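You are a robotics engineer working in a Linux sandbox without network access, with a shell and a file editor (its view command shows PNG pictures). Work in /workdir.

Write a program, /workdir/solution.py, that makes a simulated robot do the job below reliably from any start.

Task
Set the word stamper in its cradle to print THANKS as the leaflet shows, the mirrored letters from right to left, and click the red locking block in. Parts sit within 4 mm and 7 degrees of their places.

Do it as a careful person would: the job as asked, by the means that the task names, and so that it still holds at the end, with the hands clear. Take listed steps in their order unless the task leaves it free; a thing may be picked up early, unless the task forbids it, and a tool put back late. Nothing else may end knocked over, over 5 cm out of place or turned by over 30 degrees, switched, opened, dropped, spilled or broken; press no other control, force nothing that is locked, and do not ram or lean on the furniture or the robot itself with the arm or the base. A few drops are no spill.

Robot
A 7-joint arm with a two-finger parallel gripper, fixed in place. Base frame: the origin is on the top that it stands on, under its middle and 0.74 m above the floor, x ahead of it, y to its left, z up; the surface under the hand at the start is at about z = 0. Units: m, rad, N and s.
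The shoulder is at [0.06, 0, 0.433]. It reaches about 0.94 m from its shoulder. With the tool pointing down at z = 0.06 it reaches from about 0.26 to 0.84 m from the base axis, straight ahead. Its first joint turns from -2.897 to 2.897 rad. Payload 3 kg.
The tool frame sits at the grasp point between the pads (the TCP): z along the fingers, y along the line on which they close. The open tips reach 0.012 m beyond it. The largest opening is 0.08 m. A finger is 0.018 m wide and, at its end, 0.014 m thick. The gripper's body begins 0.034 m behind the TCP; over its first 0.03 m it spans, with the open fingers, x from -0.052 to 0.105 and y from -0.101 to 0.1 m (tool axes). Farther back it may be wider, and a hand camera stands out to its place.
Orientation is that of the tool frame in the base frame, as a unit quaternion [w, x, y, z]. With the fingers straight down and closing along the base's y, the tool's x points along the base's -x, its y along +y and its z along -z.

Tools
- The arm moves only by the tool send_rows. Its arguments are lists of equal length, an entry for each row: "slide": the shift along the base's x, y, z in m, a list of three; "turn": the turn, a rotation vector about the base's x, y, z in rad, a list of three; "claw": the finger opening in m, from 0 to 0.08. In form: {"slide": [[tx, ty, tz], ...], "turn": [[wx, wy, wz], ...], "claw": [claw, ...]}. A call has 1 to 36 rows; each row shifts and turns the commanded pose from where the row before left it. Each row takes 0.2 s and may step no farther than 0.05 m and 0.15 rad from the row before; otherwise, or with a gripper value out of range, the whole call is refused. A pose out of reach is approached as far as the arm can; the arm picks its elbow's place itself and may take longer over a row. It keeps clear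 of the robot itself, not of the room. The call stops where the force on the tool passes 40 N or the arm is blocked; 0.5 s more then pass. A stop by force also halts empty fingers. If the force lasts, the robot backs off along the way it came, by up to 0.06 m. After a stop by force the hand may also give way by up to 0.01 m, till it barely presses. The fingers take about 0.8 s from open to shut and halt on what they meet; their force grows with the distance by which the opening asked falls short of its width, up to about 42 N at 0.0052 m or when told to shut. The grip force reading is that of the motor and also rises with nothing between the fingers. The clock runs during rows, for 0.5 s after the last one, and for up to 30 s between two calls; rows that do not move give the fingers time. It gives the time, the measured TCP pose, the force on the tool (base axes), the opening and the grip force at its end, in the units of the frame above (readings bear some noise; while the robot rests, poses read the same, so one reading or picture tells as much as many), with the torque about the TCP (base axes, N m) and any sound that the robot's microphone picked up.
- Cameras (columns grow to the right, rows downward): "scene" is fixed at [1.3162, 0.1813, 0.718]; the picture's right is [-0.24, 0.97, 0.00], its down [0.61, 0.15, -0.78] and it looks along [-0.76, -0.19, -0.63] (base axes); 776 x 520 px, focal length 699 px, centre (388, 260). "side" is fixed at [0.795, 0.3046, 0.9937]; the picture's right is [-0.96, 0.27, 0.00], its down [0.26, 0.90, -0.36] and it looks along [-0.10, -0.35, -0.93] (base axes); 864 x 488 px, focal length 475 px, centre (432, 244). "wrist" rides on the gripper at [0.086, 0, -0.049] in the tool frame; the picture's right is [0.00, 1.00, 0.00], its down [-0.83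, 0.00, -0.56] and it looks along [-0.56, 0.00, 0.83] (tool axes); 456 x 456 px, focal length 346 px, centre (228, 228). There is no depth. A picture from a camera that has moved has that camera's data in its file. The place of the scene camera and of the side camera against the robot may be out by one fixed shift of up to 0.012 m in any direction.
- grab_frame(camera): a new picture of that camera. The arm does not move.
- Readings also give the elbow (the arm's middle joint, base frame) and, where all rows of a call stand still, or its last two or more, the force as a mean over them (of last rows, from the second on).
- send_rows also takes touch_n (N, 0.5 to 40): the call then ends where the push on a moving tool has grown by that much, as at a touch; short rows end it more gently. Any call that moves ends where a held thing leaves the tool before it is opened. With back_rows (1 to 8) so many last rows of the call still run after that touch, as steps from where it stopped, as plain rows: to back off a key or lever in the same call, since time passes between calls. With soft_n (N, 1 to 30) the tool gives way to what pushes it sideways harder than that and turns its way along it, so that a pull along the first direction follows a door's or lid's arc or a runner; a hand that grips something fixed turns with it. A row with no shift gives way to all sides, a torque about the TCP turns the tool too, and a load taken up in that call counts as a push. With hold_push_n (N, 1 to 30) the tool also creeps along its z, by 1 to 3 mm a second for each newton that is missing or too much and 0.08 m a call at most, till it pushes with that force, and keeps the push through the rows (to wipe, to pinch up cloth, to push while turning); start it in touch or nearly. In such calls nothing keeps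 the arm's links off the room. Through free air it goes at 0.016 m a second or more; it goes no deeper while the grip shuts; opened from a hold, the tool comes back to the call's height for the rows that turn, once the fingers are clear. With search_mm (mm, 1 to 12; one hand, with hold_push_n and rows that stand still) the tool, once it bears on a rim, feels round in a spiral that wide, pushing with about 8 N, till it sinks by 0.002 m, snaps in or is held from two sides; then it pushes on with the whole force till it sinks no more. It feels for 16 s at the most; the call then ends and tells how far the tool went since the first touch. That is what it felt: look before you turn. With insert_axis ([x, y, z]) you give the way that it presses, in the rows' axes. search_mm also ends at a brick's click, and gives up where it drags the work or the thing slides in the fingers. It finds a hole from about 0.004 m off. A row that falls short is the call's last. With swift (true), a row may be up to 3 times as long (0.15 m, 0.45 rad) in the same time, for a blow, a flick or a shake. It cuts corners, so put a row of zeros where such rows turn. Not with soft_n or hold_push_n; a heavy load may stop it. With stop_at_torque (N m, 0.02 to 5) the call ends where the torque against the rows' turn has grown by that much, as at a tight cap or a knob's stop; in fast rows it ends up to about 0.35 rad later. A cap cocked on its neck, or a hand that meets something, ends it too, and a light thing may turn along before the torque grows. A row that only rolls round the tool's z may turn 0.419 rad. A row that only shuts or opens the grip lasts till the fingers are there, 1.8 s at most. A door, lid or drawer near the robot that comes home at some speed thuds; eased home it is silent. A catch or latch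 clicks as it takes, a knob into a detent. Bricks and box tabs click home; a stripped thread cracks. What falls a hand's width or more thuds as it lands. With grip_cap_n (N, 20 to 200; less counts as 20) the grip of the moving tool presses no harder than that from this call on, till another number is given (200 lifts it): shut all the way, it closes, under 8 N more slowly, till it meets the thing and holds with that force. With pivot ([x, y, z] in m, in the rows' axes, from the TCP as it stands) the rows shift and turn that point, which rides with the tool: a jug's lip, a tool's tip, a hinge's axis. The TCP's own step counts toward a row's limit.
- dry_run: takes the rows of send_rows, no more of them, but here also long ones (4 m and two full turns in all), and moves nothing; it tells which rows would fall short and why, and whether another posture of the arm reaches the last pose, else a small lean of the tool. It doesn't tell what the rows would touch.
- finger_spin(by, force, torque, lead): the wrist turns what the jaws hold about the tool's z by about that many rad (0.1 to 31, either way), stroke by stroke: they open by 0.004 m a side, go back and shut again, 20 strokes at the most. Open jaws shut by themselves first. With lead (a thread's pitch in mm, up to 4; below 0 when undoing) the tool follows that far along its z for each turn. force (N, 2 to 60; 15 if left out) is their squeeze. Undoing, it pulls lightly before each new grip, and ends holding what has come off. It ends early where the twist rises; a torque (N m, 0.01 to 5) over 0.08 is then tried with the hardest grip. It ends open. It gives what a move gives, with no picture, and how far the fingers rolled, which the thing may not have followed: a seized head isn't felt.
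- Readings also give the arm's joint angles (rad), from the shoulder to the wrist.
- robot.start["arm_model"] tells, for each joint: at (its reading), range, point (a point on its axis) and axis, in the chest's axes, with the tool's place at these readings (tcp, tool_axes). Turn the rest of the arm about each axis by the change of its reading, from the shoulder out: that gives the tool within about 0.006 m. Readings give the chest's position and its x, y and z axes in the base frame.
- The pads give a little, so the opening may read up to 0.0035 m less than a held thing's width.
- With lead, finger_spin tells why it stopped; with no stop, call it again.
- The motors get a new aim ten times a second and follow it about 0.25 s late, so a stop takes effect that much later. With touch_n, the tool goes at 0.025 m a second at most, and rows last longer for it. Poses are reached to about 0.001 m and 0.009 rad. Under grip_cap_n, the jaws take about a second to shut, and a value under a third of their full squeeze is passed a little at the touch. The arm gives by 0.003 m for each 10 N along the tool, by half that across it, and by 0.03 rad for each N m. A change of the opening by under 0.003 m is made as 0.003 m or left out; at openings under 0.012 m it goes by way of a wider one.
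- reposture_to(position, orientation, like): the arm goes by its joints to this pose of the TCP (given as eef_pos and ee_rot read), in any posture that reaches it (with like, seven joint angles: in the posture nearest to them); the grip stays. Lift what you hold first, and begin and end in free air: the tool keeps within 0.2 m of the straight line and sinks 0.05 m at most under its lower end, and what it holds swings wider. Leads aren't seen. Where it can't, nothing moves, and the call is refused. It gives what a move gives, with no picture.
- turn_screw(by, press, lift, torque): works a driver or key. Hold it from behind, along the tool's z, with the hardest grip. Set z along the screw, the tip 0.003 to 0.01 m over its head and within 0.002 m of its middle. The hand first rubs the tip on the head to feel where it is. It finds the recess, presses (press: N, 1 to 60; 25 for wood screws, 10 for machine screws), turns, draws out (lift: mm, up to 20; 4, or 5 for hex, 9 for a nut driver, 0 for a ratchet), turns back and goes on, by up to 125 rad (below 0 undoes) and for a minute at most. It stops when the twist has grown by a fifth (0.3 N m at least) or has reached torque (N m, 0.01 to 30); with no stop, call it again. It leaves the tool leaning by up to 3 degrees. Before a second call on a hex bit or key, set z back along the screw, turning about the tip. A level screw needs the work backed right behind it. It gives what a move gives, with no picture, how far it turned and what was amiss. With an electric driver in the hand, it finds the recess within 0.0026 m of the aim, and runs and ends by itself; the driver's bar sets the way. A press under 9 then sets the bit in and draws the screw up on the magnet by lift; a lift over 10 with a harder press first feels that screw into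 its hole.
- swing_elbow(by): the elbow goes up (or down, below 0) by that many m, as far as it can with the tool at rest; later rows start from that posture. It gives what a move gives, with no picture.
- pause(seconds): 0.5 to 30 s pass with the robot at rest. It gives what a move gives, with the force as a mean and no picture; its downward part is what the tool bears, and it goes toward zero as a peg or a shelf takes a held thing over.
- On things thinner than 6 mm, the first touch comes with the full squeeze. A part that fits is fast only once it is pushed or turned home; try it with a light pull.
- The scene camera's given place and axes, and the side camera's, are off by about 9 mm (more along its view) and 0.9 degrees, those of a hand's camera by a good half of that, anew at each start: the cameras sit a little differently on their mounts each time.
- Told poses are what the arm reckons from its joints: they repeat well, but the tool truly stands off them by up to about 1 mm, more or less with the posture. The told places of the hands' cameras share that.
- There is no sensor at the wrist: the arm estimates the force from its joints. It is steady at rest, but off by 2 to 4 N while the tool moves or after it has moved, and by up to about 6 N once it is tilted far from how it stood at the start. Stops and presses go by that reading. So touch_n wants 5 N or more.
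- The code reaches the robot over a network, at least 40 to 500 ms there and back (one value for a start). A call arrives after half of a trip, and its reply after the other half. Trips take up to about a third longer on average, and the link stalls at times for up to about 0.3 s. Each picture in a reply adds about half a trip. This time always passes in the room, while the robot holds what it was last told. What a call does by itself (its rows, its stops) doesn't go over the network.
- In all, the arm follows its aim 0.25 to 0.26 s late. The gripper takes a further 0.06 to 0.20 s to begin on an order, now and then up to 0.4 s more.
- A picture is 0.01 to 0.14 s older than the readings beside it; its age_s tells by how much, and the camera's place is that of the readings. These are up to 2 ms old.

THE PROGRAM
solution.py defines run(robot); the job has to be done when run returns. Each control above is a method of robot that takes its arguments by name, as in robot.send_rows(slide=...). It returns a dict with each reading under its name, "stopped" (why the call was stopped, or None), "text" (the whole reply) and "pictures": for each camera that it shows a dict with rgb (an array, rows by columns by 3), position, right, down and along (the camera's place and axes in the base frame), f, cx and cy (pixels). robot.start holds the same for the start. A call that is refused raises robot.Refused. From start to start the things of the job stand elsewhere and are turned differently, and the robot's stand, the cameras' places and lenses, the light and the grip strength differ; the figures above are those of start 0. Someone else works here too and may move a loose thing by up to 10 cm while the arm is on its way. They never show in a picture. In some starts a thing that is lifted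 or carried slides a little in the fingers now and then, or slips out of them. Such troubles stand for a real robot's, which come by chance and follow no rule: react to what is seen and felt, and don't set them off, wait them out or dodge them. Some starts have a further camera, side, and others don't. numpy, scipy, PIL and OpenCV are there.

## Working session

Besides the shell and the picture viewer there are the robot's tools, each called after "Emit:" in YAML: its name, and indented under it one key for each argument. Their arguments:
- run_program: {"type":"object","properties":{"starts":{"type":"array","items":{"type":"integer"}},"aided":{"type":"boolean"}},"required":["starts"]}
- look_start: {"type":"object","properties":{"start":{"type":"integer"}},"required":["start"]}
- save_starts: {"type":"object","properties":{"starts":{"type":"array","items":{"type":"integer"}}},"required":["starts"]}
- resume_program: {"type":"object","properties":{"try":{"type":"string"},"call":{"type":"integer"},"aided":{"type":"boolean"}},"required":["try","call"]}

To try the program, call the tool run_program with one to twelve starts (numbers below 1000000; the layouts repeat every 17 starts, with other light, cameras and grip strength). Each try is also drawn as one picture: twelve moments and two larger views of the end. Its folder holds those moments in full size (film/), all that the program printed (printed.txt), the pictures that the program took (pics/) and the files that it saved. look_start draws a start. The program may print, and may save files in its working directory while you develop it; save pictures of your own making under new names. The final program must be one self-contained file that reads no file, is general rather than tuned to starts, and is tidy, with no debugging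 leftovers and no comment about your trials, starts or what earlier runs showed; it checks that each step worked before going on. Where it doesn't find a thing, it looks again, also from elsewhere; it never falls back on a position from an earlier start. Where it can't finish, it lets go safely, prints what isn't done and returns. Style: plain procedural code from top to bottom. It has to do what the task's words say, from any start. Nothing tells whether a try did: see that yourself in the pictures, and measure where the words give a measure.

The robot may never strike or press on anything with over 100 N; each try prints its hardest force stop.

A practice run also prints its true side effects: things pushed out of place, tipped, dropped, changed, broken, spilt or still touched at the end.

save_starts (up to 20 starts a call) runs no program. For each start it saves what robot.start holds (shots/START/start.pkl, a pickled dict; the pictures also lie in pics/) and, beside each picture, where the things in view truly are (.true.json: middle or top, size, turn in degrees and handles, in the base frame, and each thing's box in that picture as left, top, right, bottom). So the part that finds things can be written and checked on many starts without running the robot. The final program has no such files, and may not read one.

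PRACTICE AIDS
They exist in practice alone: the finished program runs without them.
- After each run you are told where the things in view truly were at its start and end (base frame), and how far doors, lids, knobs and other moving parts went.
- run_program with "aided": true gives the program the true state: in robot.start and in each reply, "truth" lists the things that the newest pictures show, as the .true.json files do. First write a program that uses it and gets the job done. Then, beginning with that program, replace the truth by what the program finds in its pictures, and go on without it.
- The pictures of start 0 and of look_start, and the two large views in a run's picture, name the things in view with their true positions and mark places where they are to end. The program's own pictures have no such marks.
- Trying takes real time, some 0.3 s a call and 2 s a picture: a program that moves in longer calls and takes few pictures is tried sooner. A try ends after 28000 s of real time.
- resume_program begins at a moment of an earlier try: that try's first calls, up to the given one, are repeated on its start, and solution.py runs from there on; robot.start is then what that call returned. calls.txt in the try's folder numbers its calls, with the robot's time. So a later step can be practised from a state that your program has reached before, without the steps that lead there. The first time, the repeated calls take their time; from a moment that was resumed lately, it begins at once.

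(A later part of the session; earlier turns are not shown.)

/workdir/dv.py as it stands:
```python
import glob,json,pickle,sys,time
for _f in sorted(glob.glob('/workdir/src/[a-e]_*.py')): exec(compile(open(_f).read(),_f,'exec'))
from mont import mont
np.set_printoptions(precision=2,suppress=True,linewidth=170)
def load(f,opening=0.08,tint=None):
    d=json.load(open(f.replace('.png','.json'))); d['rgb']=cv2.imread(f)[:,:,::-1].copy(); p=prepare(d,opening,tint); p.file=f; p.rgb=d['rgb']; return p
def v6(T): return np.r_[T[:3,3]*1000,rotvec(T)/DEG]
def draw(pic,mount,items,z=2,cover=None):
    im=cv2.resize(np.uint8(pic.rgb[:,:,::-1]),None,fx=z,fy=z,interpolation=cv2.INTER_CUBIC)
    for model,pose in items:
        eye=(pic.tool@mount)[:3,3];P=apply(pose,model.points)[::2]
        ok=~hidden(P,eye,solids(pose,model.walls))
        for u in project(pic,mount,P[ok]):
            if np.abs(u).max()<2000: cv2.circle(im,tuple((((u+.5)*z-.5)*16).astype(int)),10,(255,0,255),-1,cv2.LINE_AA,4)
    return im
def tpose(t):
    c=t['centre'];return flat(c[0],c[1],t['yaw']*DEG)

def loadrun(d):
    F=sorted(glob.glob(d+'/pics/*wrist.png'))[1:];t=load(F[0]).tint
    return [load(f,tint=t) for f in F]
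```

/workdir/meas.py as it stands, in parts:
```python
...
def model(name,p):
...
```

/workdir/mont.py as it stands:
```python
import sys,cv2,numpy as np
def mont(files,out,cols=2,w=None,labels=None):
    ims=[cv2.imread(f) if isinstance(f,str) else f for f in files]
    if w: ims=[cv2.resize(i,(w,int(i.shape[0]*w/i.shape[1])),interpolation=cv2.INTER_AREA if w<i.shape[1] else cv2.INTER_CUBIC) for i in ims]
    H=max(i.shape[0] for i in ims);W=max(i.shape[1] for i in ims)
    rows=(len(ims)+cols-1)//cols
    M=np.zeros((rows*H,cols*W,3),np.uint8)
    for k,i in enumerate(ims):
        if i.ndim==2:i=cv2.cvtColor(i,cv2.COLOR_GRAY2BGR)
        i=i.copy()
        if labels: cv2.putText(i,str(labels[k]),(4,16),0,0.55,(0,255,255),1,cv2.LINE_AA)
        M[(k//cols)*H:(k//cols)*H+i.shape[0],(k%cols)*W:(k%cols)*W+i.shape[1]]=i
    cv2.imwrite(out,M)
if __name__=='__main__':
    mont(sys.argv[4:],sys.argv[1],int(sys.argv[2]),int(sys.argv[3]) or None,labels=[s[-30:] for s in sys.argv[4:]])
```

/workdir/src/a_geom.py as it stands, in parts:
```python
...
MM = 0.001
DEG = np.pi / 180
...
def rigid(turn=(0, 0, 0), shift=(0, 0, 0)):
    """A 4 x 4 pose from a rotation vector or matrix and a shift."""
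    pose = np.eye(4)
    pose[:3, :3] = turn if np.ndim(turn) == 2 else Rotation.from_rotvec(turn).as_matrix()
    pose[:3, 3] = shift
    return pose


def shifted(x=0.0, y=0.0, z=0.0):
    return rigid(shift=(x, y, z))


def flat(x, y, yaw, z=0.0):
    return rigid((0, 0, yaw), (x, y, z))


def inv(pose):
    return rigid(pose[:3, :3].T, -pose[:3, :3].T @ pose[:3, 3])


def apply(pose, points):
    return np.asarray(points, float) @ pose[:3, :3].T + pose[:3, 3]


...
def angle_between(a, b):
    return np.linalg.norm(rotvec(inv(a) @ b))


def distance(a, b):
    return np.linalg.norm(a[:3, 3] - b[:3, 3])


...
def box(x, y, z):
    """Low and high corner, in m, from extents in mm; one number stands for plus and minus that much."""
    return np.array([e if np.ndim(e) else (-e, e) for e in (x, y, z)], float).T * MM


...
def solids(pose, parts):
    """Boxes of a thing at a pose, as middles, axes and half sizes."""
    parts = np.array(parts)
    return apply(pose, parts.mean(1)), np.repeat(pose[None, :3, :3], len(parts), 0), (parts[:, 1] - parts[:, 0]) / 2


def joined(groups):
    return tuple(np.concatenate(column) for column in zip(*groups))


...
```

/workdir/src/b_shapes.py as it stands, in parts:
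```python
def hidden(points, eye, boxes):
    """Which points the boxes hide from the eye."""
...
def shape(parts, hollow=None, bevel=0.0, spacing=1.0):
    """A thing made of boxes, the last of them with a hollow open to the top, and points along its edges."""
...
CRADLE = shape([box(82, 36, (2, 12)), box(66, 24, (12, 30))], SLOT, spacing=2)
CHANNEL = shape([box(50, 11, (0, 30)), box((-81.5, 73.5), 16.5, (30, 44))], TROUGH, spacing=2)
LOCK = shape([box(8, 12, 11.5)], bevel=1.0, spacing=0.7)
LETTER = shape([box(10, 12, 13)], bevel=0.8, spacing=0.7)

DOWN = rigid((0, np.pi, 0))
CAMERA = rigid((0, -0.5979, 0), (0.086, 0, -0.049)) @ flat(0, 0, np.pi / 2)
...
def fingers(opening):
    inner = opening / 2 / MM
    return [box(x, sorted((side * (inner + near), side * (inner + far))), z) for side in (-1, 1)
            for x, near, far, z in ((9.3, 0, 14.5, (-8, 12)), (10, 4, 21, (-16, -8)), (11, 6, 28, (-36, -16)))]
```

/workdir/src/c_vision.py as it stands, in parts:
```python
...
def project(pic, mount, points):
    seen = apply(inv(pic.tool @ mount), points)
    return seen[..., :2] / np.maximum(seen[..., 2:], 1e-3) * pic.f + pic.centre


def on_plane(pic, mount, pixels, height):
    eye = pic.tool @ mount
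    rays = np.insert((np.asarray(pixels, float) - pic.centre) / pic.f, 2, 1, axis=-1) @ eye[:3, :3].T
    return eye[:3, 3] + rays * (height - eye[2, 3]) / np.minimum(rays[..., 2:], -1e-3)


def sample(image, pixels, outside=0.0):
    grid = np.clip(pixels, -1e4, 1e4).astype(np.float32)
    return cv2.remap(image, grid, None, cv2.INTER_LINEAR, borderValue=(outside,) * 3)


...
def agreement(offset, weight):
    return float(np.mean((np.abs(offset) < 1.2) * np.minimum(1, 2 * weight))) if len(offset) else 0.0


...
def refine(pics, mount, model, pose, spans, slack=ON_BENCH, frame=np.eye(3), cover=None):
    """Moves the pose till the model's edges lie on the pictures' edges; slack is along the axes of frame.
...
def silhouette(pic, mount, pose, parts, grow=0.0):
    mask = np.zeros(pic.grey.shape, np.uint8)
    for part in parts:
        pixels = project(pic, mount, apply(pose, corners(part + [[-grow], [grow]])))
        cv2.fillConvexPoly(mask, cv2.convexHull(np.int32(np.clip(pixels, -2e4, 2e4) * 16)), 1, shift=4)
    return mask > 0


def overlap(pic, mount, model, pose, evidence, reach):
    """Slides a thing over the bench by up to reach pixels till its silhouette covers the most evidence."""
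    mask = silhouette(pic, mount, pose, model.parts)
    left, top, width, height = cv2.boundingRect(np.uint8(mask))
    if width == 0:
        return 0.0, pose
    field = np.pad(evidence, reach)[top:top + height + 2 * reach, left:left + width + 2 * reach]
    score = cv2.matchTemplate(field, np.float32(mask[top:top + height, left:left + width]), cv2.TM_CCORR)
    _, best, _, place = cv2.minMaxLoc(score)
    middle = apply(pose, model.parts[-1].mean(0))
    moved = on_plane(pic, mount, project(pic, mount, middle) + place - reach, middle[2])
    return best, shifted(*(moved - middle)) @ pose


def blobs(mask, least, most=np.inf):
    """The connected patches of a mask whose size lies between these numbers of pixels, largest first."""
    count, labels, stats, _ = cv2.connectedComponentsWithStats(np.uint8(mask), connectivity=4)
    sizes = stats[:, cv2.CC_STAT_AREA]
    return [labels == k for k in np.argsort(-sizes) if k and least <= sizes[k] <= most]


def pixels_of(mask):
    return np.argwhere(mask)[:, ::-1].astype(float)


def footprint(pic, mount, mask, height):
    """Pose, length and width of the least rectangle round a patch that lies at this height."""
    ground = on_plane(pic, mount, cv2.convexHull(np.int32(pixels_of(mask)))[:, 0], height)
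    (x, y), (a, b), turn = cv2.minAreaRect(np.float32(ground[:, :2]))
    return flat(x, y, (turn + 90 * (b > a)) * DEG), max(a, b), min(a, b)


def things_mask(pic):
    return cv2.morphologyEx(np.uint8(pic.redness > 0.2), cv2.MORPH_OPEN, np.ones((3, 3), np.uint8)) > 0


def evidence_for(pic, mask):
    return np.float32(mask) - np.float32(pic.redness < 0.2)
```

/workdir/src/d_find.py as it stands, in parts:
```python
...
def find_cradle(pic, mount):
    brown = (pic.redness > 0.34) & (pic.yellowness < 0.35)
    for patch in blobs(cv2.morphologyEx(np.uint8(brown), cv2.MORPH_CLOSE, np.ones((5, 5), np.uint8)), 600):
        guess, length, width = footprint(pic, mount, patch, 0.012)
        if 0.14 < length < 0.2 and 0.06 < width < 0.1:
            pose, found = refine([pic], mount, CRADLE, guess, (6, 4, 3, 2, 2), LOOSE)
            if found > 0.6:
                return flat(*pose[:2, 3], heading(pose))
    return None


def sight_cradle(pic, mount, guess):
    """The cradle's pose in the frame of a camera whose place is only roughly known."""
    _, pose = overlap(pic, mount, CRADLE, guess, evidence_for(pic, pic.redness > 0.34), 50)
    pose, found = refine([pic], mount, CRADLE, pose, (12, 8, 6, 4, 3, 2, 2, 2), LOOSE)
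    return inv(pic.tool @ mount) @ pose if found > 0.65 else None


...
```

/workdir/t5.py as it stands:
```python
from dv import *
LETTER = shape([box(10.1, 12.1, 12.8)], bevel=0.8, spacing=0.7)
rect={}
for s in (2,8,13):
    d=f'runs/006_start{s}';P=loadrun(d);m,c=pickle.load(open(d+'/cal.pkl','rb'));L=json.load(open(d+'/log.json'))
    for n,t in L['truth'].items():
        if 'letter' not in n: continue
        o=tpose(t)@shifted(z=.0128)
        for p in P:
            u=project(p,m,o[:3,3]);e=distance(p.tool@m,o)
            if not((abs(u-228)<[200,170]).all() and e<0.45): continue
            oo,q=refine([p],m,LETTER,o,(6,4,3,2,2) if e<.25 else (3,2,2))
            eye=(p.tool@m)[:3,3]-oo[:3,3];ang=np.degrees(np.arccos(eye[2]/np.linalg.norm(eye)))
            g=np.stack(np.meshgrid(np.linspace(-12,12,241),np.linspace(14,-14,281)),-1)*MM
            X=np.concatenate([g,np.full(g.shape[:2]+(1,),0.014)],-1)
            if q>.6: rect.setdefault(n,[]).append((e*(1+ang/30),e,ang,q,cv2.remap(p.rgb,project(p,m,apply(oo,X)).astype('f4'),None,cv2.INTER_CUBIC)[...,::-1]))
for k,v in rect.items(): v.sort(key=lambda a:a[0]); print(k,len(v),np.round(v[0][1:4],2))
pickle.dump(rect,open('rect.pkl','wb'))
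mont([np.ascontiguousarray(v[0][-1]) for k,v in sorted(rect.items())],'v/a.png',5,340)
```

View /workdir/v/a.png

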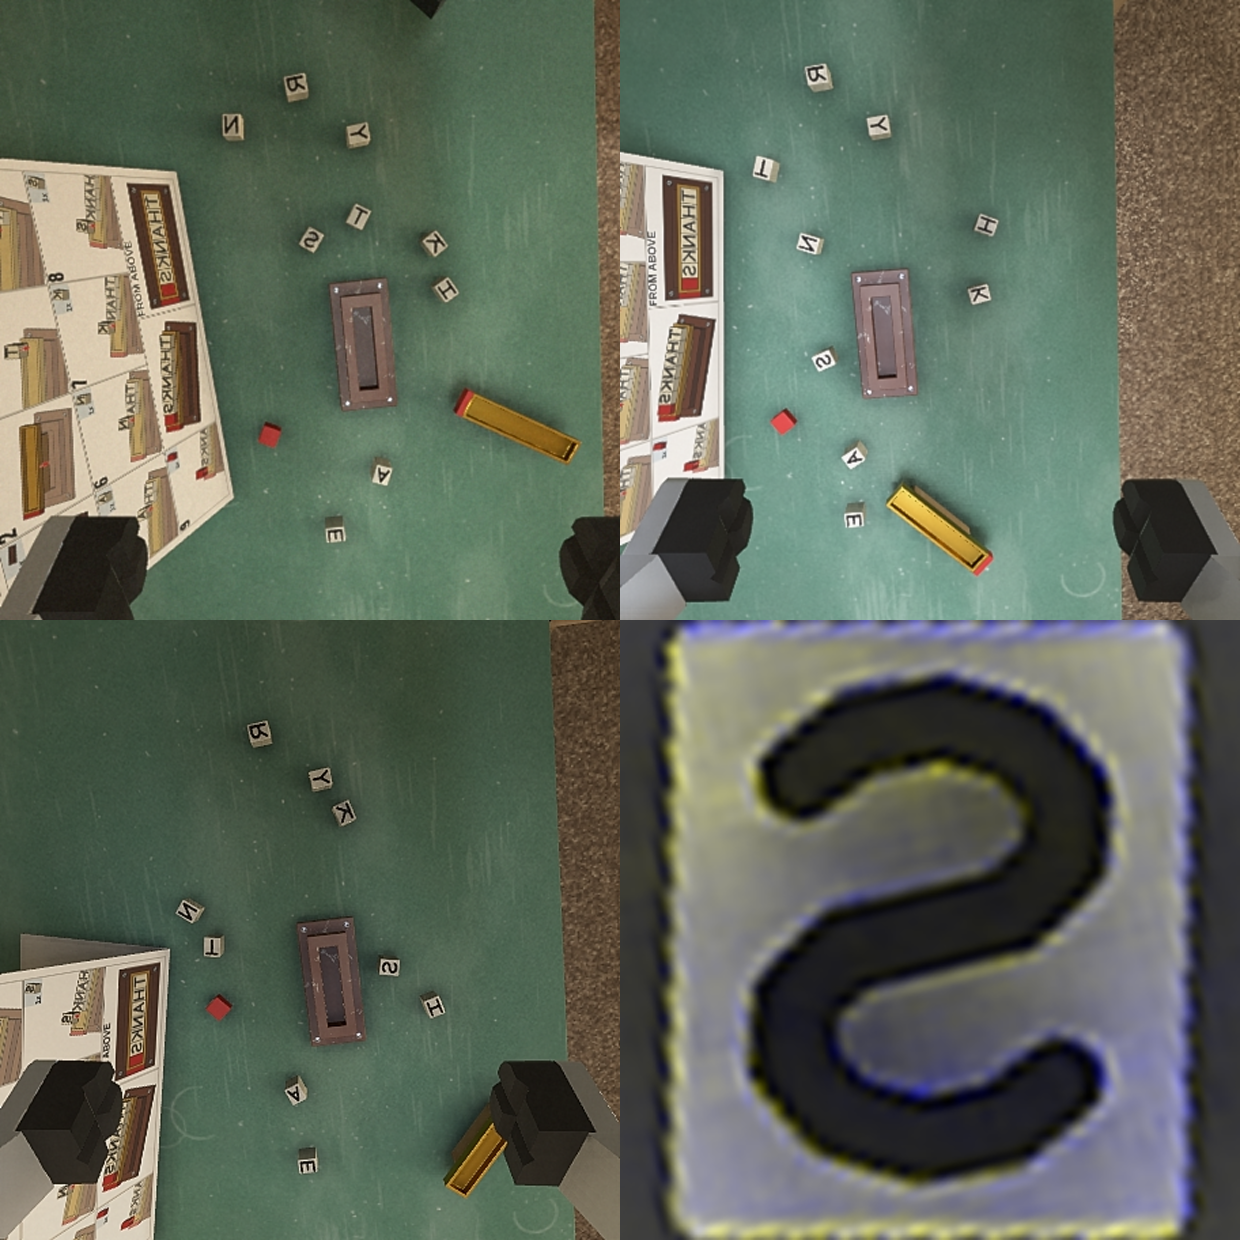

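```bash
cd /workdir && python - <<'E'
import re
s=open('src/b_shapes.py').read()
s=s.replace('''LETTER = shape([box(10, 12, 13)], bevel=0.8, spacing=0.7)
''','''LETTER = shape([box(10.1, 12.1, 12.8)], bevel=0.8, spacing=0.7)
LEAFLET = shape([box(210, (0, 2), (0, 297))], spacing=5)
LEAFLET_LEAN = rigid((-27 * DEG, 0, 0))

WORD = "THANKS"
SAME_UPSIDE_DOWN = "HNS"
GLYPH_FACE = shifted(z=0.0143)
STROKES = {
    "T": [[-6.3, 8.3, 6.3, 8.3], [0, 8.3, 0, -8.3]],
    "H": [[-6.3, 8.3, -6.3, -8.3], [6.3, 8.3, 6.3, -8.3], [-6.3, 0, 6.3, 0]],
    "A": [[-6.3, -8.3, 0, 8.3, 6.3, -8.3], [-4, -2.3, 4, -2.3]],
    "N": [[-6.3, 8.3, -6.3, -8.3, 6.3, 8.3, 6.3, -8.3]],
    "K": [[6.3, 8.3, 6.3, -8.3], [-5.8, 8.3, 6.3, -1.8], [1.7, 2, -6.3, -8.3]],
    "S": [[-5.3, 5.7, -2.8, 7.8, 0, 8.3, 3.2, 7.6, 5.3, 5.2, 5.1, 2.6, 2.8, 0.7,
           -2.8, -0.7, -5.1, -2.6, -5.3, -5.2, -3.2, -7.6, 0, -8.3, 2.8, -7.8, 5.3, -5.7]],
    "R": [[6, -8.3, 6, 8.3, -2, 8.3, -5, 6.8, -5.8, 3.8, -4.8, 0.8, -2, -0.5, 6, -0.5], [0.5, -0.5, -6.2, -8.3]],
    "Y": [[-6.3, 8.3, 0, 0, 6.3, 8.3], [0, 0, 0, -8.3]],
    "E": [[-6, 8.3, 5.5, 8.3, 5.5, -8.3, -6, -8.3], [5.5, 0, -3.5, 0]],
}


def glyph(strokes):
    """A letter's face at one pixel to the mm, rows along its y."""
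    face = np.full((230, 190), 255, np.uint8)
    cv2.polylines(face, [np.int32(np.reshape(line, (-1, 2)) * 10 + (95, 115)) for line in strokes], False, 0, 37)
    return cv2.GaussianBlur(cv2.resize(np.float32(face), (19, 23), interpolation=cv2.INTER_AREA), (0, 0), 0.6)


GLYPHS = {name: glyph(strokes) for name, strokes in STROKES.items()}
''')
open('src/b_shapes.py','w').write(s)
s=open('src/c_vision.py').read()
s=s.replace("np.mean((np.abs(offset) < 1.2) * np.minimum(1, 2 * weight))","np.mean(np.exp(-offset ** 2 / 2) * np.minimum(1, 2 * weight))")
s=s.replace('''def overlap(''','''def covered(pic, mount, boxes, grow):
    """The pixels in which these boxes, grown by that much, hide the bench."""
    coarse = np.indices(pic.size[::-1] // 3).transpose(1, 2, 0)[..., ::-1] * 3 + 1
    ground = on_plane(pic, mount, coarse.reshape(-1, 2), 0.0)
    mask = hidden(ground, (pic.tool @ mount)[:3, 3], (boxes[0], boxes[1], boxes[2] + grow))
    return cv2.resize(np.uint8(mask.reshape(coarse.shape[:2])), pic.size, interpolation=cv2.INTER_NEAREST) > 0


def scale_at(pic, mount, pose):
    """Pixels to the m at a pose."""
    return pic.f / distance(pic.tool @ mount, pose)


def spans_for(pic, mount, pose, doubt):
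    """Narrowing search widths in pixels for a pose that may be out by doubt."""
    widest = max(2, doubt * scale_at(pic, mount, pose))
    return [int(round(span)) for span in np.geomspace(widest, 2, 4)] + [2]


def overlap(''')
open('src/c_vision.py','w').write(s)
s=open('src/d_find.py').read()
s=s.replace("found > 0.6:","found > 0.55:").replace("found > 0.65 else","found > 0.58 else")
s+='''

def find_leaflet(pic, mount, cradle):
    """The leaflet's face, from the straight lower edge that it turns to the cradle."""
    hand = covered(pic, mount, solids(pic.tool, fingers(pic.opening)), 9 * MM)
    paper = things_mask(pic) & ~hand
    bench = np.median(pic.grey[pic.redness < 0.2])
    for patch in blobs(cv2.morphologyEx(np.uint8(paper), cv2.MORPH_CLOSE, np.ones((3, 3), np.uint8)), 3000):
        if np.percentile(pic.grey[patch], 60) < 1.35 * bench:
            continue
        rim = patch & (cv2.dilate(np.uint8(pic.redness < 0.2), np.ones((3, 3), np.uint8)) > 0)
        ground = on_plane(pic, mount, pixels_of(rim), 0.0)
        best = 0, None
        for yaw in np.arange(0, 360, 0.5) * DEG:
            local = apply(inv(flat(*cradle[:2, 3], yaw)), ground)
            counts, edges = np.histogram(local[:, 1], np.arange(0.1, 0.5, 2 * MM))
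            line = edges[np.argmax(counts[1:] + counts[:-1]) + 1]
            ends = np.sort(local[np.abs(local[:, 1] - line) < 2.5 * MM, 0])
            if len(ends) > best[0] and ends[0] < 0.1 and ends[-1] > -0.1:
                best = len(ends), [flat(*cradle[:2, 3], yaw) @ shifted(x, line) @ LEAFLET_LEAN
                                   for x in (ends[0] + 0.21, ends[-1] - 0.21)]
        if best[0] > 80:
            return max((fit_leaflet([pic], mount, pose) for pose in best[1]), key=lambda fit: fit[1])[0]
    return None


def fit_leaflet(pics, mount, pose):
    slack = np.array([20 * MM, 20 * MM, 1 * MM, 0.002, 0.002, 0.05])
    return refine(pics, mount, LEAFLET, pose, (10, 6, 4, 3, 2), slack)


def read_face(pic, mount, face, reach, names):
    """The best match of these glyphs within reach mm of a block's face: score, name and the block's pose."""
    y, x = np.mgrid[-11 - reach:12 + reach, -9 - reach:10 + reach] * MM
    patch = sample(pic.grey, project(pic, mount, apply(face, np.dstack([x, y, 0 * x]))))
    best = -1.0, None, None
    for name in names:
        _, score, _, place = cv2.minMaxLoc(cv2.matchTemplate(patch, GLYPHS[name], cv2.TM_CCOEFF_NORMED))
        if score > best[0]:
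            best = score, name, face @ shifted(*(np.array(place) - reach) * MM) @ inv(GLYPH_FACE)
    return best


def find_letter(pic, mount, patch, cover):
    """Name and pose of a letter that stands face up in a patch of the picture."""
    height = LETTER.parts[0][1, 2] + GLYPH_FACE[2, 3]
    ground = on_plane(pic, mount, pixels_of(patch), height)
    middle = ground.mean(0)
    reach = int(np.clip(np.linalg.norm(ground - middle, axis=1).max() / MM - 8, 6, 40))
    reads = [read_face(pic, mount, flat(*middle[:2], yaw, height), reach, GLYPHS) for yaw in np.arange(36) * 10 * DEG]
    score, name, pose = max(reads, key=lambda read: read[0])
    if score > 0.6:
        pose, found = refine([pic], mount, LETTER, pose, spans_for(pic, mount, pose, 1.5 * MM), cover=cover)
        score, again, _ = read_face(pic, mount, pose @ GLYPH_FACE, 1, GLYPHS)
        if found > 0.45 and score > 0.68 and again == name:
            return name, pose
    return None, None


def fit_block(pic, mount, model, patch, cover):
    """The ways in which a block may rest in a patch of the picture, as (agreement, pose), best first."""
    half = model.parts[0][1]
    evidence = evidence_for(pic, patch)
    fits = []
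    for rest in (rigid((0, np.pi / 2, 0)), rigid((np.pi / 2, 0, 0)), np.eye(4)):
        height = np.abs(rest[2, :3]) @ half
        x, y, _ = on_plane(pic, mount, pixels_of(patch).mean(0), height)
        reach = int(0.008 * scale_at(pic, mount, shifted(x, y, height))) + 1
        for quarter in (0, 90):
            _, pose = max((overlap(pic, mount, model, flat(x, y, (quarter + yaw) * DEG, height) @ rest, evidence, reach)
                           for yaw in range(0, 90, 9)), key=lambda fit: fit[0])
            for guess in (pose, rigid(shift=pose[:3, 3]) @ flat(0, 0, np.pi / 2) @ rigid(pose[:3, :3])):
                fits.append(refine([pic], mount, model, guess, spans_for(pic, mount, guess, 2 * MM), cover=cover)[::-1])
            break
    return sorted(fits, key=lambda fit: -fit[0])


def find_channel(pic, mount, patch, cover):
    """The pose of the channel, standing on its handle in a patch of the picture."""
    guess, length, _ = footprint(pic, mount, patch, 0.04)
    if not 0.09 < length < 0.22:
        return None
    evidence = evidence_for(pic, patch)
    reach = int(0.03 * scale_at(pic, mount, guess))
    fits = []
    for end in (0, 180):
        _, pose = max((overlap(pic, mount, CHANNEL, guess @ flat(0, 0, (end + yaw) * DEG), evidence, reach)
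                       for yaw in range(-12, 13, 3)), key=lambda fit: fit[0])
        pose, found = refine([pic], mount, CHANNEL, pose, spans_for(pic, mount, pose, 3 * MM), cover=cover)
        if found > 0.4 and red_end(pic, mount, pose) > 0:
            fits.append((found, pose))
    return max(fits, key=lambda fit: fit[0])[1] if fits else None


def red_end(pic, mount, pose):
    """Above 0 where the picture shows the channel's red end at the end at which this pose has it."""
    ends = [[(x * MM, y * MM, 0.044) for y in range(-12, 13, 3)] for x in (-78, 71.5)]
    near, far = np.median(sample(pic.red, project(pic, mount, apply(pose, ends)), np.nan), axis=1)
    return near - 0.5 if not far > 0.5 else -1.0
'''
s=s.replace('''        for quarter in (0, 90):
            _, pose = max((overlap(pic, mount, model, flat(x, y, (quarter + yaw) * DEG, height) @ rest, evidence, reach)
                           for yaw in range(0, 90, 9)), key=lambda fit: fit[0])
            for guess in (pose, rigid(shift=pose[:3, 3]) @ flat(0, 0, np.pi / 2) @ rigid(pose[:3, :3])):
                fits.append(refine([pic], mount, model, guess, spans_for(pic, mount, guess, 2 * MM), cover=cover)[::-1])
            break
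''','''        _, pose = max((overlap(pic, mount, model, flat(x, y, yaw * DEG, height) @ rest, evidence, reach)
                       for yaw in range(0, 180, 10)), key=lambda fit: fit[0])
        for guess in (pose, pose @ rigid(rest[2, :3] * np.pi / 2)):
            fits.append(refine([pic], mount, model, guess, spans_for(pic, mount, guess, 2 * MM), cover=cover)[::-1])
''')
open('src/d_find.py','w').write(s)
E
cat > t6.py <<'E'
from dv import *
for s in (2,8,13):
    d=f'runs/006_start{s}';P=loadrun(d);m,c=pickle.load(open(d+'/cal.pkl','rb'));L=json.load(open(d+'/log.json'));T=L['truth']
    cr=find_cradle(P[0],CAMERA)
    for k in range(3):
        t=time.time();lf=find_leaflet(P[k],CAMERA,cr)
        if lf is None: print('none');continue
        print(s,k,v6(inv(tpose(T['stamper leaflet']))@lf) if 'stamper leaflet' in T else v6(lf),round(time.time()-t,2))
        lf,q=fit_leaflet(P[:3],m,lf);print('   ',v6(inv(tpose(T['stamper leaflet']))@lf) if 'stamper leaflet' in T else v6(lf),q)
    for n,pt in (('locking block',(0,0,.016)),('stamper channel',(-.074,0,.044)),('stamper channel',(0,.0145,.044)),('stamper channel',(0,0,.034)),('stamper cradle',(0,.018,.03))):
        v=[]
        for p in P:
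            u=project(p,m,apply(tpose(T[n]),pt)).round().astype(int)
            if (u>5).all() and (u<[450,330]).all(): v.append((p.redness[u[1],u[0]],p.yellowness[u[1],u[0]]))
        print(n,pt,np.percentile(v,[0,50,100],axis=0).T.round(2).tolist())
E
python t6.py
```

```text
2 0 [  -7.96 -103.03   -0.12  -27.01   -0.01   -0.03] 0.09
    [ -0.66 -94.58   1.01 -27.    -0.02   0.06] 0.8093690727361711
2 1 [ -6.86 -98.88  -0.   -27.     0.06  -0.24] 0.07
    [ -0.69 -94.62   1.11 -26.99  -0.01   0.06] 0.8129297142410757
2 2 [-12.2  -99.43  -0.   -27.     0.03  -0.14] 0.07
    [ -0.7  -94.62   1.11 -27.    -0.01   0.07] 0.8129642171331104
locking block (0, 0, 0.016) [[1.17, 1.21, 1.26], [-0.12, -0.11, -0.1]]
stamper channel (-0.074, 0, 0.044) [[1.09, 1.21, 1.21], [-0.12, -0.07, -0.07]]
stamper channel (0, 0.0145, 0.044) [[0.41, 0.45, 0.48], [0.46, 0.52, 0.58]]
stamper channel (0, 0, 0.034) [[0.55, 0.56, 0.57], [0.9, 0.91, 0.91]]
stamper cradle (0, 0.018, 0.03) [[0.34, 0.38, 0.48], [-0.13, -0.07, 0.04]]
8 0 [ -4.35 -92.26  -0.   -27.     0.02  -0.07] 0.07
    [ -0.34 -93.93   0.3  -27.    -0.09   0.39] 0.8914693055551961
8 1 [ -4.25 -91.63   0.   -27.     0.01  -0.05] 0.07
    [ -0.34 -93.93   0.3  -27.    -0.09   0.39] 0.8917340094228736
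8 2 [  5.38 -94.69   0.01 -27.     0.03  -0.13] 0.07
    [ -0.33 -93.93   0.31 -27.    -0.09   0.39] 0.8915778490268786
locking block (0, 0, 0.016) [[1.18, 1.28, 1.36], [-0.13, -0.09, -0.06]]
stamper channel (-0.074, 0, 0.044) [[1.23, 1.23, 1.23], [0.01, 0.01, 0.01]]
stamper channel (0, 0.0145, 0.044) [[0.49, 0.51, 0.52], [0.68, 0.68, 0.75]]
stamper channel (0, 0, 0.034) [[0.48, 0.57, 0.66], [0.76, 0.94, 1.13]]
stamper cradle (0, 0.018, 0.03) [[0.3, 0.39, 0.44], [-0.12, -0.11, 0.06]]
none
none
13 2 [  4.27 -95.74   0.   -27.    -0.12   0.51] 0.07
    [ -0.54 -94.07   0.54 -27.    -0.21   0.88] 0.7892785400259079
locking block (0, 0, 0.016) [[1.19, 1.22, 1.22], [-0.14, -0.14, -0.06]]
stamper channel (-0.074, 0, 0.044) [[1.15, 1.18, 1.2], [-0.06, -0.04, -0.02]]
stamper channel (0, 0.0145, 0.044) [[0.37, 0.44, 0.51], [0.16, 0.45, 0.75]]
stamper channel (0, 0, 0.034) [[0.58, 0.6, 0.62], [0.96, 1.02, 1.08]]
stamper cradle (0, 0.018, 0.03) [[0.42, 0.45, 0.56], [-0.14, -0.08, 0.1]]
```

```bash
cd /workdir && cat > t7.py <<'E'
from dv import *
for s in (2,8,13):
    d=f'runs/006_start{s}';P=loadrun(d)
    for pic in P[:3]:
        hand = covered(pic, CAMERA, solids(pic.tool, fingers(pic.opening)), 9 * MM)
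        paper = things_mask(pic) & ~hand
        bench = np.median(pic.grey[pic.redness < 0.2])
        print(s,[(int(p.sum()),(np.percentile(pic.grey[p],[40,60,80])/bench).round(2),np.median(pic.redness[p]).round(2)) for p in blobs(cv2.morphologyEx(np.uint8(paper), cv2.MORPH_CLOSE, np.ones((3, 3), np.uint8)), 3000)])
    print(v6(find_cradle(P[0],CAMERA)))
E
python t7.py
```

```text
2 [(27955, array([1.59, 2.12, 2.21]), np.float32(0.33)), (4812, array([0.97, 1.07, 1.18]), np.float32(0.45)), (4143, array([1.  , 1.08, 1.19]), np.float32(0.41))]
2 [(8156, array([0.87, 0.99, 1.05]), np.float32(0.47)), (7704, array([0.81, 1.59, 2.11]), np.float32(0.37))]
2 [(17388, array([1.39, 1.95, 2.  ]), np.float32(0.29)), (11412, array([0.74, 0.84, 0.9 ]), np.float32(0.44)), (4849, array([0.88, 0.99, 1.11]), np.float32(0.54))]
[455.47 410.44   0.     0.     0.    45.06]
8 [(26380, array([0.77, 0.84, 0.94]), np.float32(0.45)), (13009, array([1.18, 1.65, 1.94]), np.float32(0.32)), (4011, array([1.01, 1.09, 1.16]), np.float32(0.41))]
8 [(7698, array([0.95, 1.05, 1.11]), np.float32(0.47)), (4326, array([1.12, 1.87, 2.07]), np.float32(0.32)), (3980, array([0.79, 0.87, 0.97]), np.float32(0.45))]
8 [(14084, array([1.11, 1.73, 1.75]), np.float32(0.29)), (10746, array([0.93, 0.98, 1.04]), np.float32(0.42))]
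[ 608.45  -98.36    0.     -0.     -0.   -179.99]
13 [(13269, array([0.87, 0.95, 1.05]), np.float32(0.45)), (6224, array([1.31, 2.36, 2.59]), np.float32(0.31)), (3937, array([0.88, 1.02, 1.15]), np.float32(0.44))]
13 [(7557, array([0.88, 1.04, 1.16]), np.float32(0.49))]
13 [(10267, array([0.68, 0.8 , 0.87]), np.float32(0.47)), (8565, array([0.81, 1.91, 2.15]), np.float32(0.34))]
[647.58 -41.53   0.     0.     0.     0.06]
```

```bash
cd /workdir && python - <<'E'
s=open('src/d_find.py').read()
a=s.index('def find_leaflet');b=s.index('def read_face')
s=s[:a]+'''def find_leaflet(pic, mount, cradle):
    """The leaflet's face, from the straight lower edge that it turns to the cradle."""
    bench = pic.redness < 0.2
    paper = things_mask(pic) & ~covered(pic, mount, solids(pic.tool, fingers(pic.opening)), 9 * MM)
    paper = sum(patch for patch in blobs(paper, 1500)
                if np.percentile(pic.grey[patch], 80) > 1.4 * np.median(pic.grey[bench]))
    rim = (paper > 0) & (cv2.dilate(np.uint8(bench), np.ones((3, 3), np.uint8)) > 0)
    ground = on_plane(pic, mount, pixels_of(rim), 0.0)
    most, guesses = 50, []
    for yaw in np.arange(0, 360, 0.5) * DEG:
        frame = flat(*cradle[:2, 3], yaw)
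        local = apply(inv(frame), ground)
        counts, edges = np.histogram(local[:, 1], np.arange(0.1, 0.5, 2 * MM))
        line = edges[np.argmax(counts[1:] + counts[:-1]) + 1]
        along = np.sort(local[np.abs(local[:, 1] - line) < 2.5 * MM, 0])
        if len(along) > most and along[0] < 0.15 and along[-1] > -0.15:
            most = len(along)
            guesses = [frame @ shifted(x, line) @ LEAFLET_LEAN for x in (along[0] + 0.21, along[-1] - 0.21)]
    pose, found = max((fit_leaflet([pic], mount, guess) for guess in guesses), key=lambda fit: fit[1], default=(0, 0))
    return pose if found > 0.55 else None


def fit_leaflet(pics, mount, pose):
    slack = np.array([20 * MM, 20 * MM, 1 * MM, 0.002, 0.002, 0.05])
    return refine(pics, mount, LEAFLET, pose, (10, 6, 4, 3, 2), slack)


'''+s[b:]
a=s.index('def find_channel')
s=s[:a]+'''def find_channel(pic, mount, brass, cover):
    """The pose of the channel, standing on its handle, from the patch of brass that it shows."""
    guess, length, _ = footprint(pic, mount, brass, 0.04)
    if not 0.09 < length < 0.2:
        return None
    evidence = evidence_for(pic, things_mask(pic))
    evidence[covered(pic, mount, cover, 3 * MM)] = 0
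    reach = int((0.012 + max(0, 0.147 - length) / 2) * scale_at(pic, mount, guess))
    fits = []
    for end in (0, 180):
        _, pose = max((overlap(pic, mount, CHANNEL, guess @ flat(0, 0, (end + yaw) * DEG), evidence, reach)
                       for yaw in range(-12, 13, 3)), key=lambda fit: fit[0])
        pose, found = refine([pic], mount, CHANNEL, pose, spans_for(pic, mount, pose, 3 * MM), cover=cover)
        if found > 0.45 and shows_red_end(pic, mount, pose):
            fits.append((found, pose))
    return max(fits, key=lambda fit: fit[0])[1] if fits else None


def shows_red_end(pic, mount, channel):
    end = [[(x * MM, y * MM, 0.044) for x in (-80, -78, -76) for y in range(-12, 13, 3)]]
    return np.mean(sample(pic.redness, project(pic, mount, apply(channel, end))) > 0.85) > 0.3


def standing(cell, without=()):
    """The boxes of the leaflet and of all things whose place is known, but for these."""
    groups = [solids(cell.cradle, CRADLE.walls), solids(cell.leaflet, [box(215, (-6, 170), (-60, 302))])]
    groups += [solids(pose, bulk(name)) for name, pose in cell.poses.items() if name not in without]
    return joined(groups)


def take_stock(cell, pic):
    """Notes where the picture shows loose things on the bench.

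    Gives their names, and the patches of a block's size in which none was recognised.
    """
    mount = cell.mount
    cover = [standing(cell, cell.poses.keys() - cell.seated), solids(pic.tool, fingers(pic.opening))]
    if cell.held:
        cover.append(solids(pic.tool @ cell.in_hand, bulk(cell.held)))
    cover = joined(cover)
    free = things_mask(pic) & ~covered(pic, mount, cover, 3 * MM)
    wanted = set(GLYPHS).union(["channel", "lock"]) - cell.seated - {cell.held}
    seen, strays = {}, []
    if "channel" in wanted:
        brass = cv2.morphologyEx(np.uint8(free & (pic.yellowness > 0.4)), cv2.MORPH_CLOSE, np.ones((5, 5), np.uint8))
        for patch in blobs(brass, 300)[:2]:
            pose = find_channel(pic, mount, patch, cover)
            if pose is not None:
                seen["channel"] = pose
                free &= ~silhouette(pic, mount, pose, CHANNEL.parts, 3 * MM)
                break
        free &= cv2.dilate(brass, np.ones((9, 9), np.uint8)) == 0
    red = free & (pic.redness > 0.8)
    for patch in block_patches(pic, mount, red, 1500):
        if "lock" in wanted:
            found, pose = fit_block(pic, mount, LOCK, patch, cover)[0]
            if found > 0.6:
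                seen["lock"] = pose
    queue = block_patches(pic, mount, free & (cv2.dilate(np.uint8(red), np.ones((7, 7), np.uint8)) == 0), 6000)
    while queue:
        patch = queue.pop()
        name, pose = find_letter(pic, mount, patch, cover)
        if name in wanted and name not in seen:
            seen[name] = pose
            queue += block_patches(pic, mount, patch & ~silhouette(pic, mount, pose, bulk(name), 2 * MM), 6000)
        else:
            strays.append(patch)
    cell.poses.update(seen)
    return set(seen), strays


def block_patches(pic, mount, mask, most):
    """The patches within the arm's range that are as large as a block, and up to most square mm."""
    patches = []
    for patch in blobs(mask, 50):
        middle = shifted(*on_plane(pic, mount, pixels_of(patch).mean(0), 0.013))
        area = patch.sum() / (scale_at(pic, mount, middle) * MM) ** 2
        if 250 < area < most and np.hypot(*middle[:2, 3]) < 1.0 and distance(pic.tool @ mount, middle) < 0.75:
            patches.append(patch)
    return patches
'''
open('src/d_find.py','w').write(s)
s=open('src/b_shapes.py').read()
s=s.replace('''GLYPHS = {name: glyph(strokes) for name, strokes in STROKES.items()}
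''','''GLYPHS = {name: glyph(strokes) for name, strokes in STROKES.items()}
MODELS = {"channel": CHANNEL, "lock": LOCK, **dict.fromkeys(GLYPHS, LETTER)}


def bulk(name):
    """The boxes that a loose thing fills, a letter's raised strokes included."""
    return [box(10, 12, (-12.8, 15.8))] if name in GLYPHS else MODELS[name].walls

''')
open('src/b_shapes.py','w').write(s)
E
cat >> dv.py <<'E'
def tname(n): return 'lock' if 'locking' in n else 'channel' if 'channel' in n else n.split()[1].upper() if n.startswith('letter') else None
def tthing(t):
    n=tname(t['name']);o=tpose(t)
    return o@(rigid((0,np.pi/2,0),(0,0,.008)) if n=='lock' else shifted(.004) if n=='channel' else shifted(z=.0128))
E
cat > t8.py <<'E'
from dv import *
for s in (2,8,13):
    d=f'runs/006_start{s}';P=loadrun(d);m,c=pickle.load(open(d+'/cal.pkl','rb'));L=json.load(open(d+'/log.json'));T={tname(n):tthing(t) for n,t in L['truth'].items() if tname(n)}
    cr=find_cradle(P[0],CAMERA)
    lf=[find_leaflet(p,CAMERA,cr) for p in P[:3]];print([l is not None for l in lf]);lf=[l for l in lf if l is not None][0]
    cell=SimpleNamespace(mount=m,cradle=c,leaflet=fit_leaflet(P[:3],m,lf)[0],poses={},seated=set(),held=None)
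    for i,p in enumerate(P):
        t=time.time();seen,strays=take_stock(cell,p);o=[]
        for n in sorted(seen):
            if n not in T: o.append(n+'?');continue
            e=cell.poses[n][:3,3]-T[n][:3,3];a=angle_between(cell.poses[n],T[n])/DEG
            if n in 'HNS' or n=='lock':a=min(a,180-a)
            o.append(f'{n}:{np.linalg.norm(e)*1000:.1f}/{a:.0f}')
        miss=[n for n in T if n not in seen and (abs(project(p,m,T[n][:3,3])-[228,170])<[200,150]).all() and apply(inv(p.tool@m),T[n][:3,3])[2]>0]
        print(s,i,' '.join(o),'| miss',miss,len(strays),round(time.time()-t,1))
E
python t8.py
```

```text
[True, True, True]
2 0 A:3.6/2 E:3.3/3 H:2.6/2 K:2.3/5 N:2.1/6 R:1.4/1 S:1.7/0 T:2.0/6 Y:2.3/5 channel:3.7/0 lock:2.5/1 | miss [] 1 1.2
2 1 H:2.6/2 K:2.4/0 N:1.3/3 R:1.4/2 S:1.6/0 T:2.5/7 Y:1.8/1 lock:3.9/1 | miss [] 1 0.9
2 2 A:2.3/1 E:2.1/1 H:1.5/2 channel:2.7/0 lock:1.8/88 | miss [] 0 0.5
2 3 H:2.0/1 | miss ['K'] 2 0.2
2 4 A:5.1/1 lock:3.4/1 | miss [] 1 0.2
2 5 H:3.1/0 | miss [] 1 0.2
2 6 H:2.4/1 S:3.5/0 T:3.7/1 | miss [] 3 0.3
2 7 H:2.0/0 | miss [] 1 0.2
2 8 H:3.1/1 lock:286.7/3 | miss [] 0 0.2
2 9 A:1.5/1 E:2.0/1 | miss [] 0 0.1
2 10 E:1.6/2 | miss [] 1 0.2
2 11 H:0.8/0 K:0.3/0 | miss [] 1 0.4
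2 12 H:0.8/1 K:0.4/0 T:0.3/0 | miss [] 0 0.3
2 13 N:1.0/1 R:2.2/0 | miss [] 2 0.2
2 14 N:0.4/1 R:0.8/1 Y:1.9/1 | miss [] 0 0.1
2 15 N:0.1/1 R:1.0/1 T:2.1/0 Y:2.2/0 | miss [] 1 0.3
2 16 H:4.0/1 K:3.0/0 S:1.4/1 T:1.6/2 | miss [] 2 0.3
2 17 R:2.7/3 Y:1.4/0 | miss [] 2 0.2
2 18 H:2.3/0 K:2.2/0 S:0.6/0 T:1.6/0 | miss [] 2 0.3
2 19 H:2.4/0 K:2.3/0 S:0.6/1 T:1.5/0 lock:280.1/46 | miss [] 0 0.2
[True, True, True]
8 0 A:2.6/1 E:3.9/0 H:2.6/5 N:1.7/2 R:1.3/5 S:2.2/5 T:1.1/1 Y:1.2/2 channel:3.5/0 lock:2.2/3 | miss ['K'] 1 1.1
8 1 H:2.3/1 K:2.6/2 N:1.8/2 R:1.0/2 S:3.2/0 T:1.7/1 Y:1.3/0 lock:4.1/5 | miss [] 0 0.7
8 2 A:1.4/0 E:1.7/0 K:1.6/0 S:0.7/5 channel:2.0/1 lock:1.3/1 | miss [] 0 0.6
8 3 K:1.8/1 N:0.6/0 S:1.2/0 | miss [] 1 0.3
8 4 A:2.8/1 S:1.2/0 | miss [] 4 0.4
8 5 K:3.1/1 S:0.6/1 | miss [] 1 0.2
8 6 K:2.4/1 S:0.4/1 | miss [] 3 0.2
8 7 S:1.0/0 lock:1.6/0 | miss [] 0 0.2
8 8 K:2.7/1 S:0.8/0 | miss [] 1 0.2
8 9 A:1.0/0 E:2.1/0 lock:0.2/1 | miss ['channel'] 1 0.4
8 10 A:0.9/0 E:1.1/0 | miss [] 1 0.4
8 11 H:1.4/1 K:2.8/0 | miss [] 1 0.2
8 12 H:0.4/1 K:0.3/0 | miss [] 0 0.2
8 13 N:1.4/0 T:0.9/1 | miss [] 0 0.2
8 14 R:0.7/0 Y:1.5/1 | miss [] 0 0.1
8 15 A:3.3/0 E:5.0/0 S:1.2/0 lock:2.1/1 | miss [] 0 0.3
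8 16 N:3.4/1 T:1.3/0 | miss [] 0 0.1
8 17 R:1.2/0 Y:0.4/1 | miss [] 1 0.2
8 18 A:2.5/0 lock:1.2/0 | miss [] 1 0.3
8 19 E:1.3/1 channel:2.1/0 | miss [] 0 0.2
[True, False, True]
13 0 A:1.5/1 E:2.4/6 K:0.5/6 N:2.0/9 R:1.0/1 S:0.6/0 T:1.2/0 Y:1.1/1 lock:0.7/2 | miss ['H'] 1 0.9
13 1 H:2.4/3 K:0.3/2 N:1.9/2 R:0.6/5 S:1.2/1 T:1.4/0 Y:0.5/1 lock:1.3/2 | miss [] 0 0.6
13 2 A:0.5/0 E:1.2/1 H:0.4/2 N:2.3/0 S:1.1/1 T:1.4/2 lock:1.1/3 | miss ['channel'] 1 0.6
13 3 S:1.2/0 | miss [] 2 0.3
13 4 A:1.8/0 E:3.2/1 H:0.6/1 S:0.8/1 | miss [] 0 0.2
13 5 H:2.2/0 S:1.5/0 | miss [] 1 0.2
13 6 K:5.0/1 S:1.7/0 | miss [] 3 0.3
13 7 S:1.1/0 | miss [] 2 0.3
13 8 H:1.3/0 S:0.9/0 | miss [] 0 0.1
13 9 A:0.2/0 E:1.3/1 | miss [] 0 0.1
13 10 E:0.8/1 | miss [] 0 0.2
13 11 H:0.6/1 S:1.4/1 channel:2.8/1 | miss [] 1 0.4
13 12 K:1.2/0 Y:1.3/1 | miss [] 1 0.2
13 13 N:1.1/1 T:1.1/1 lock:0.8/1 | miss [] 0 0.2
13 14 R:0.7/0 Y:0.4/1 | miss [] 0 0.1
13 15 H:0.8/1 S:1.0/0 | miss [] 0 0.2
13 16 N:1.3/0 T:0.3/0 lock:0.6/0 | miss [] 0 0.3
13 17 K:0.7/1 R:2.2/0 Y:0.9/0 | miss [] 1 0.2
13 18 lock:0.7/0 | miss ['T'] 1 0.2
13 19 channel:0.9/0 | miss [] 0 0.2
```

```bash
cd /workdir && cat > t9.py <<'E'
from dv import *
ims=[]
for s,i,n in ((13,18,'T'),(8,0,'K'),(13,0,'H'),(2,3,'K'),(8,9,'channel'),(13,2,'channel')):
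    d=f'runs/006_start{s}';P=loadrun(d);m,c=pickle.load(open(d+'/cal.pkl','rb'));L=json.load(open(d+'/log.json'));T={tname(n):tthing(t) for n,t in L['truth'].items() if tname(n)}
    p=P[i];ims.append(draw(p,m,[(MODELS[n],T[n])]))
    if n!='channel':
        pose,q=refine([p],m,LETTER,T[n],spans_for(p,m,T[n],.003));print(n,q,read_face(p,m,pose@GLYPH_FACE,1,GLYPHS)[:2],read_face(p,m,T[n]@GLYPH_FACE,5,GLYPHS)[:2])
        u=project(p,m,T[n][:3,3]);patch=min(blobs(things_mask(p),50),key=lambda b:np.linalg.norm(pixels_of(b).mean(0)-u))
        g=on_plane(p,m,pixels_of(patch),.027).mean(0);r=max([read_face(p,m,flat(*g[:2],y*10*DEG,.027),12,GLYPHS) for y in range(36)],key=lambda a:a[0]);print(r[:2],v6(inv(T[n])@r[2]))
        pose,q=refine([p],m,LETTER,r[2],spans_for(p,m,T[n],.0015));print(q,v6(inv(T[n])@pose),read_face(p,m,pose@GLYPH_FACE,1,GLYPHS)[:2])
mont(ims,'v/a.png',3,560)
E
python t9.py
```

```text
T 0.9435391377431719 (0.5710139274597168, 'T') (0.6083548665046692, 'T')
(0.7036415338516235, 'T') [  0.79  -4.58  -0.1    0.     0.   179.  ]
0.7688671837093086 [  0.53  -5.92  -0.07  -0.    -0.   179.94] (0.6637014150619507, 'T')
K 0.865138333345584 (0.6671074032783508, 'K') (0.8977826833724976, 'K')
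(0.8911280632019043, 'K') [-1.27  0.18 -0.1   0.    0.   -1.  ]
0.8661996107200899 [-3.59 -0.31 -0.1  -0.    0.    7.75] (0.6748867034912109, 'K')
H 0.8282571157396275 (0.7914028763771057, 'H') (0.8705312013626099, 'H')
(0.8660721778869629, 'H') [   0.89   -0.44   -0.1    -0.     -0.   -176.  ]
0.8338627060873304 [   2.5    -0.39   -0.1     0.      0.   -171.23] (0.6559909582138062, 'H')
K 0.9150854040535059 (0.6728725433349609, 'K') (0.6767979264259338, 'K')
(0.6738103032112122, 'K') [ 1.77  0.39 -0.1   0.    0.    1.  ]
0.9183020718568798 [ 2.09  0.1  -0.08 -0.   -0.   -0.17] (0.6741729974746704, 'K')
```

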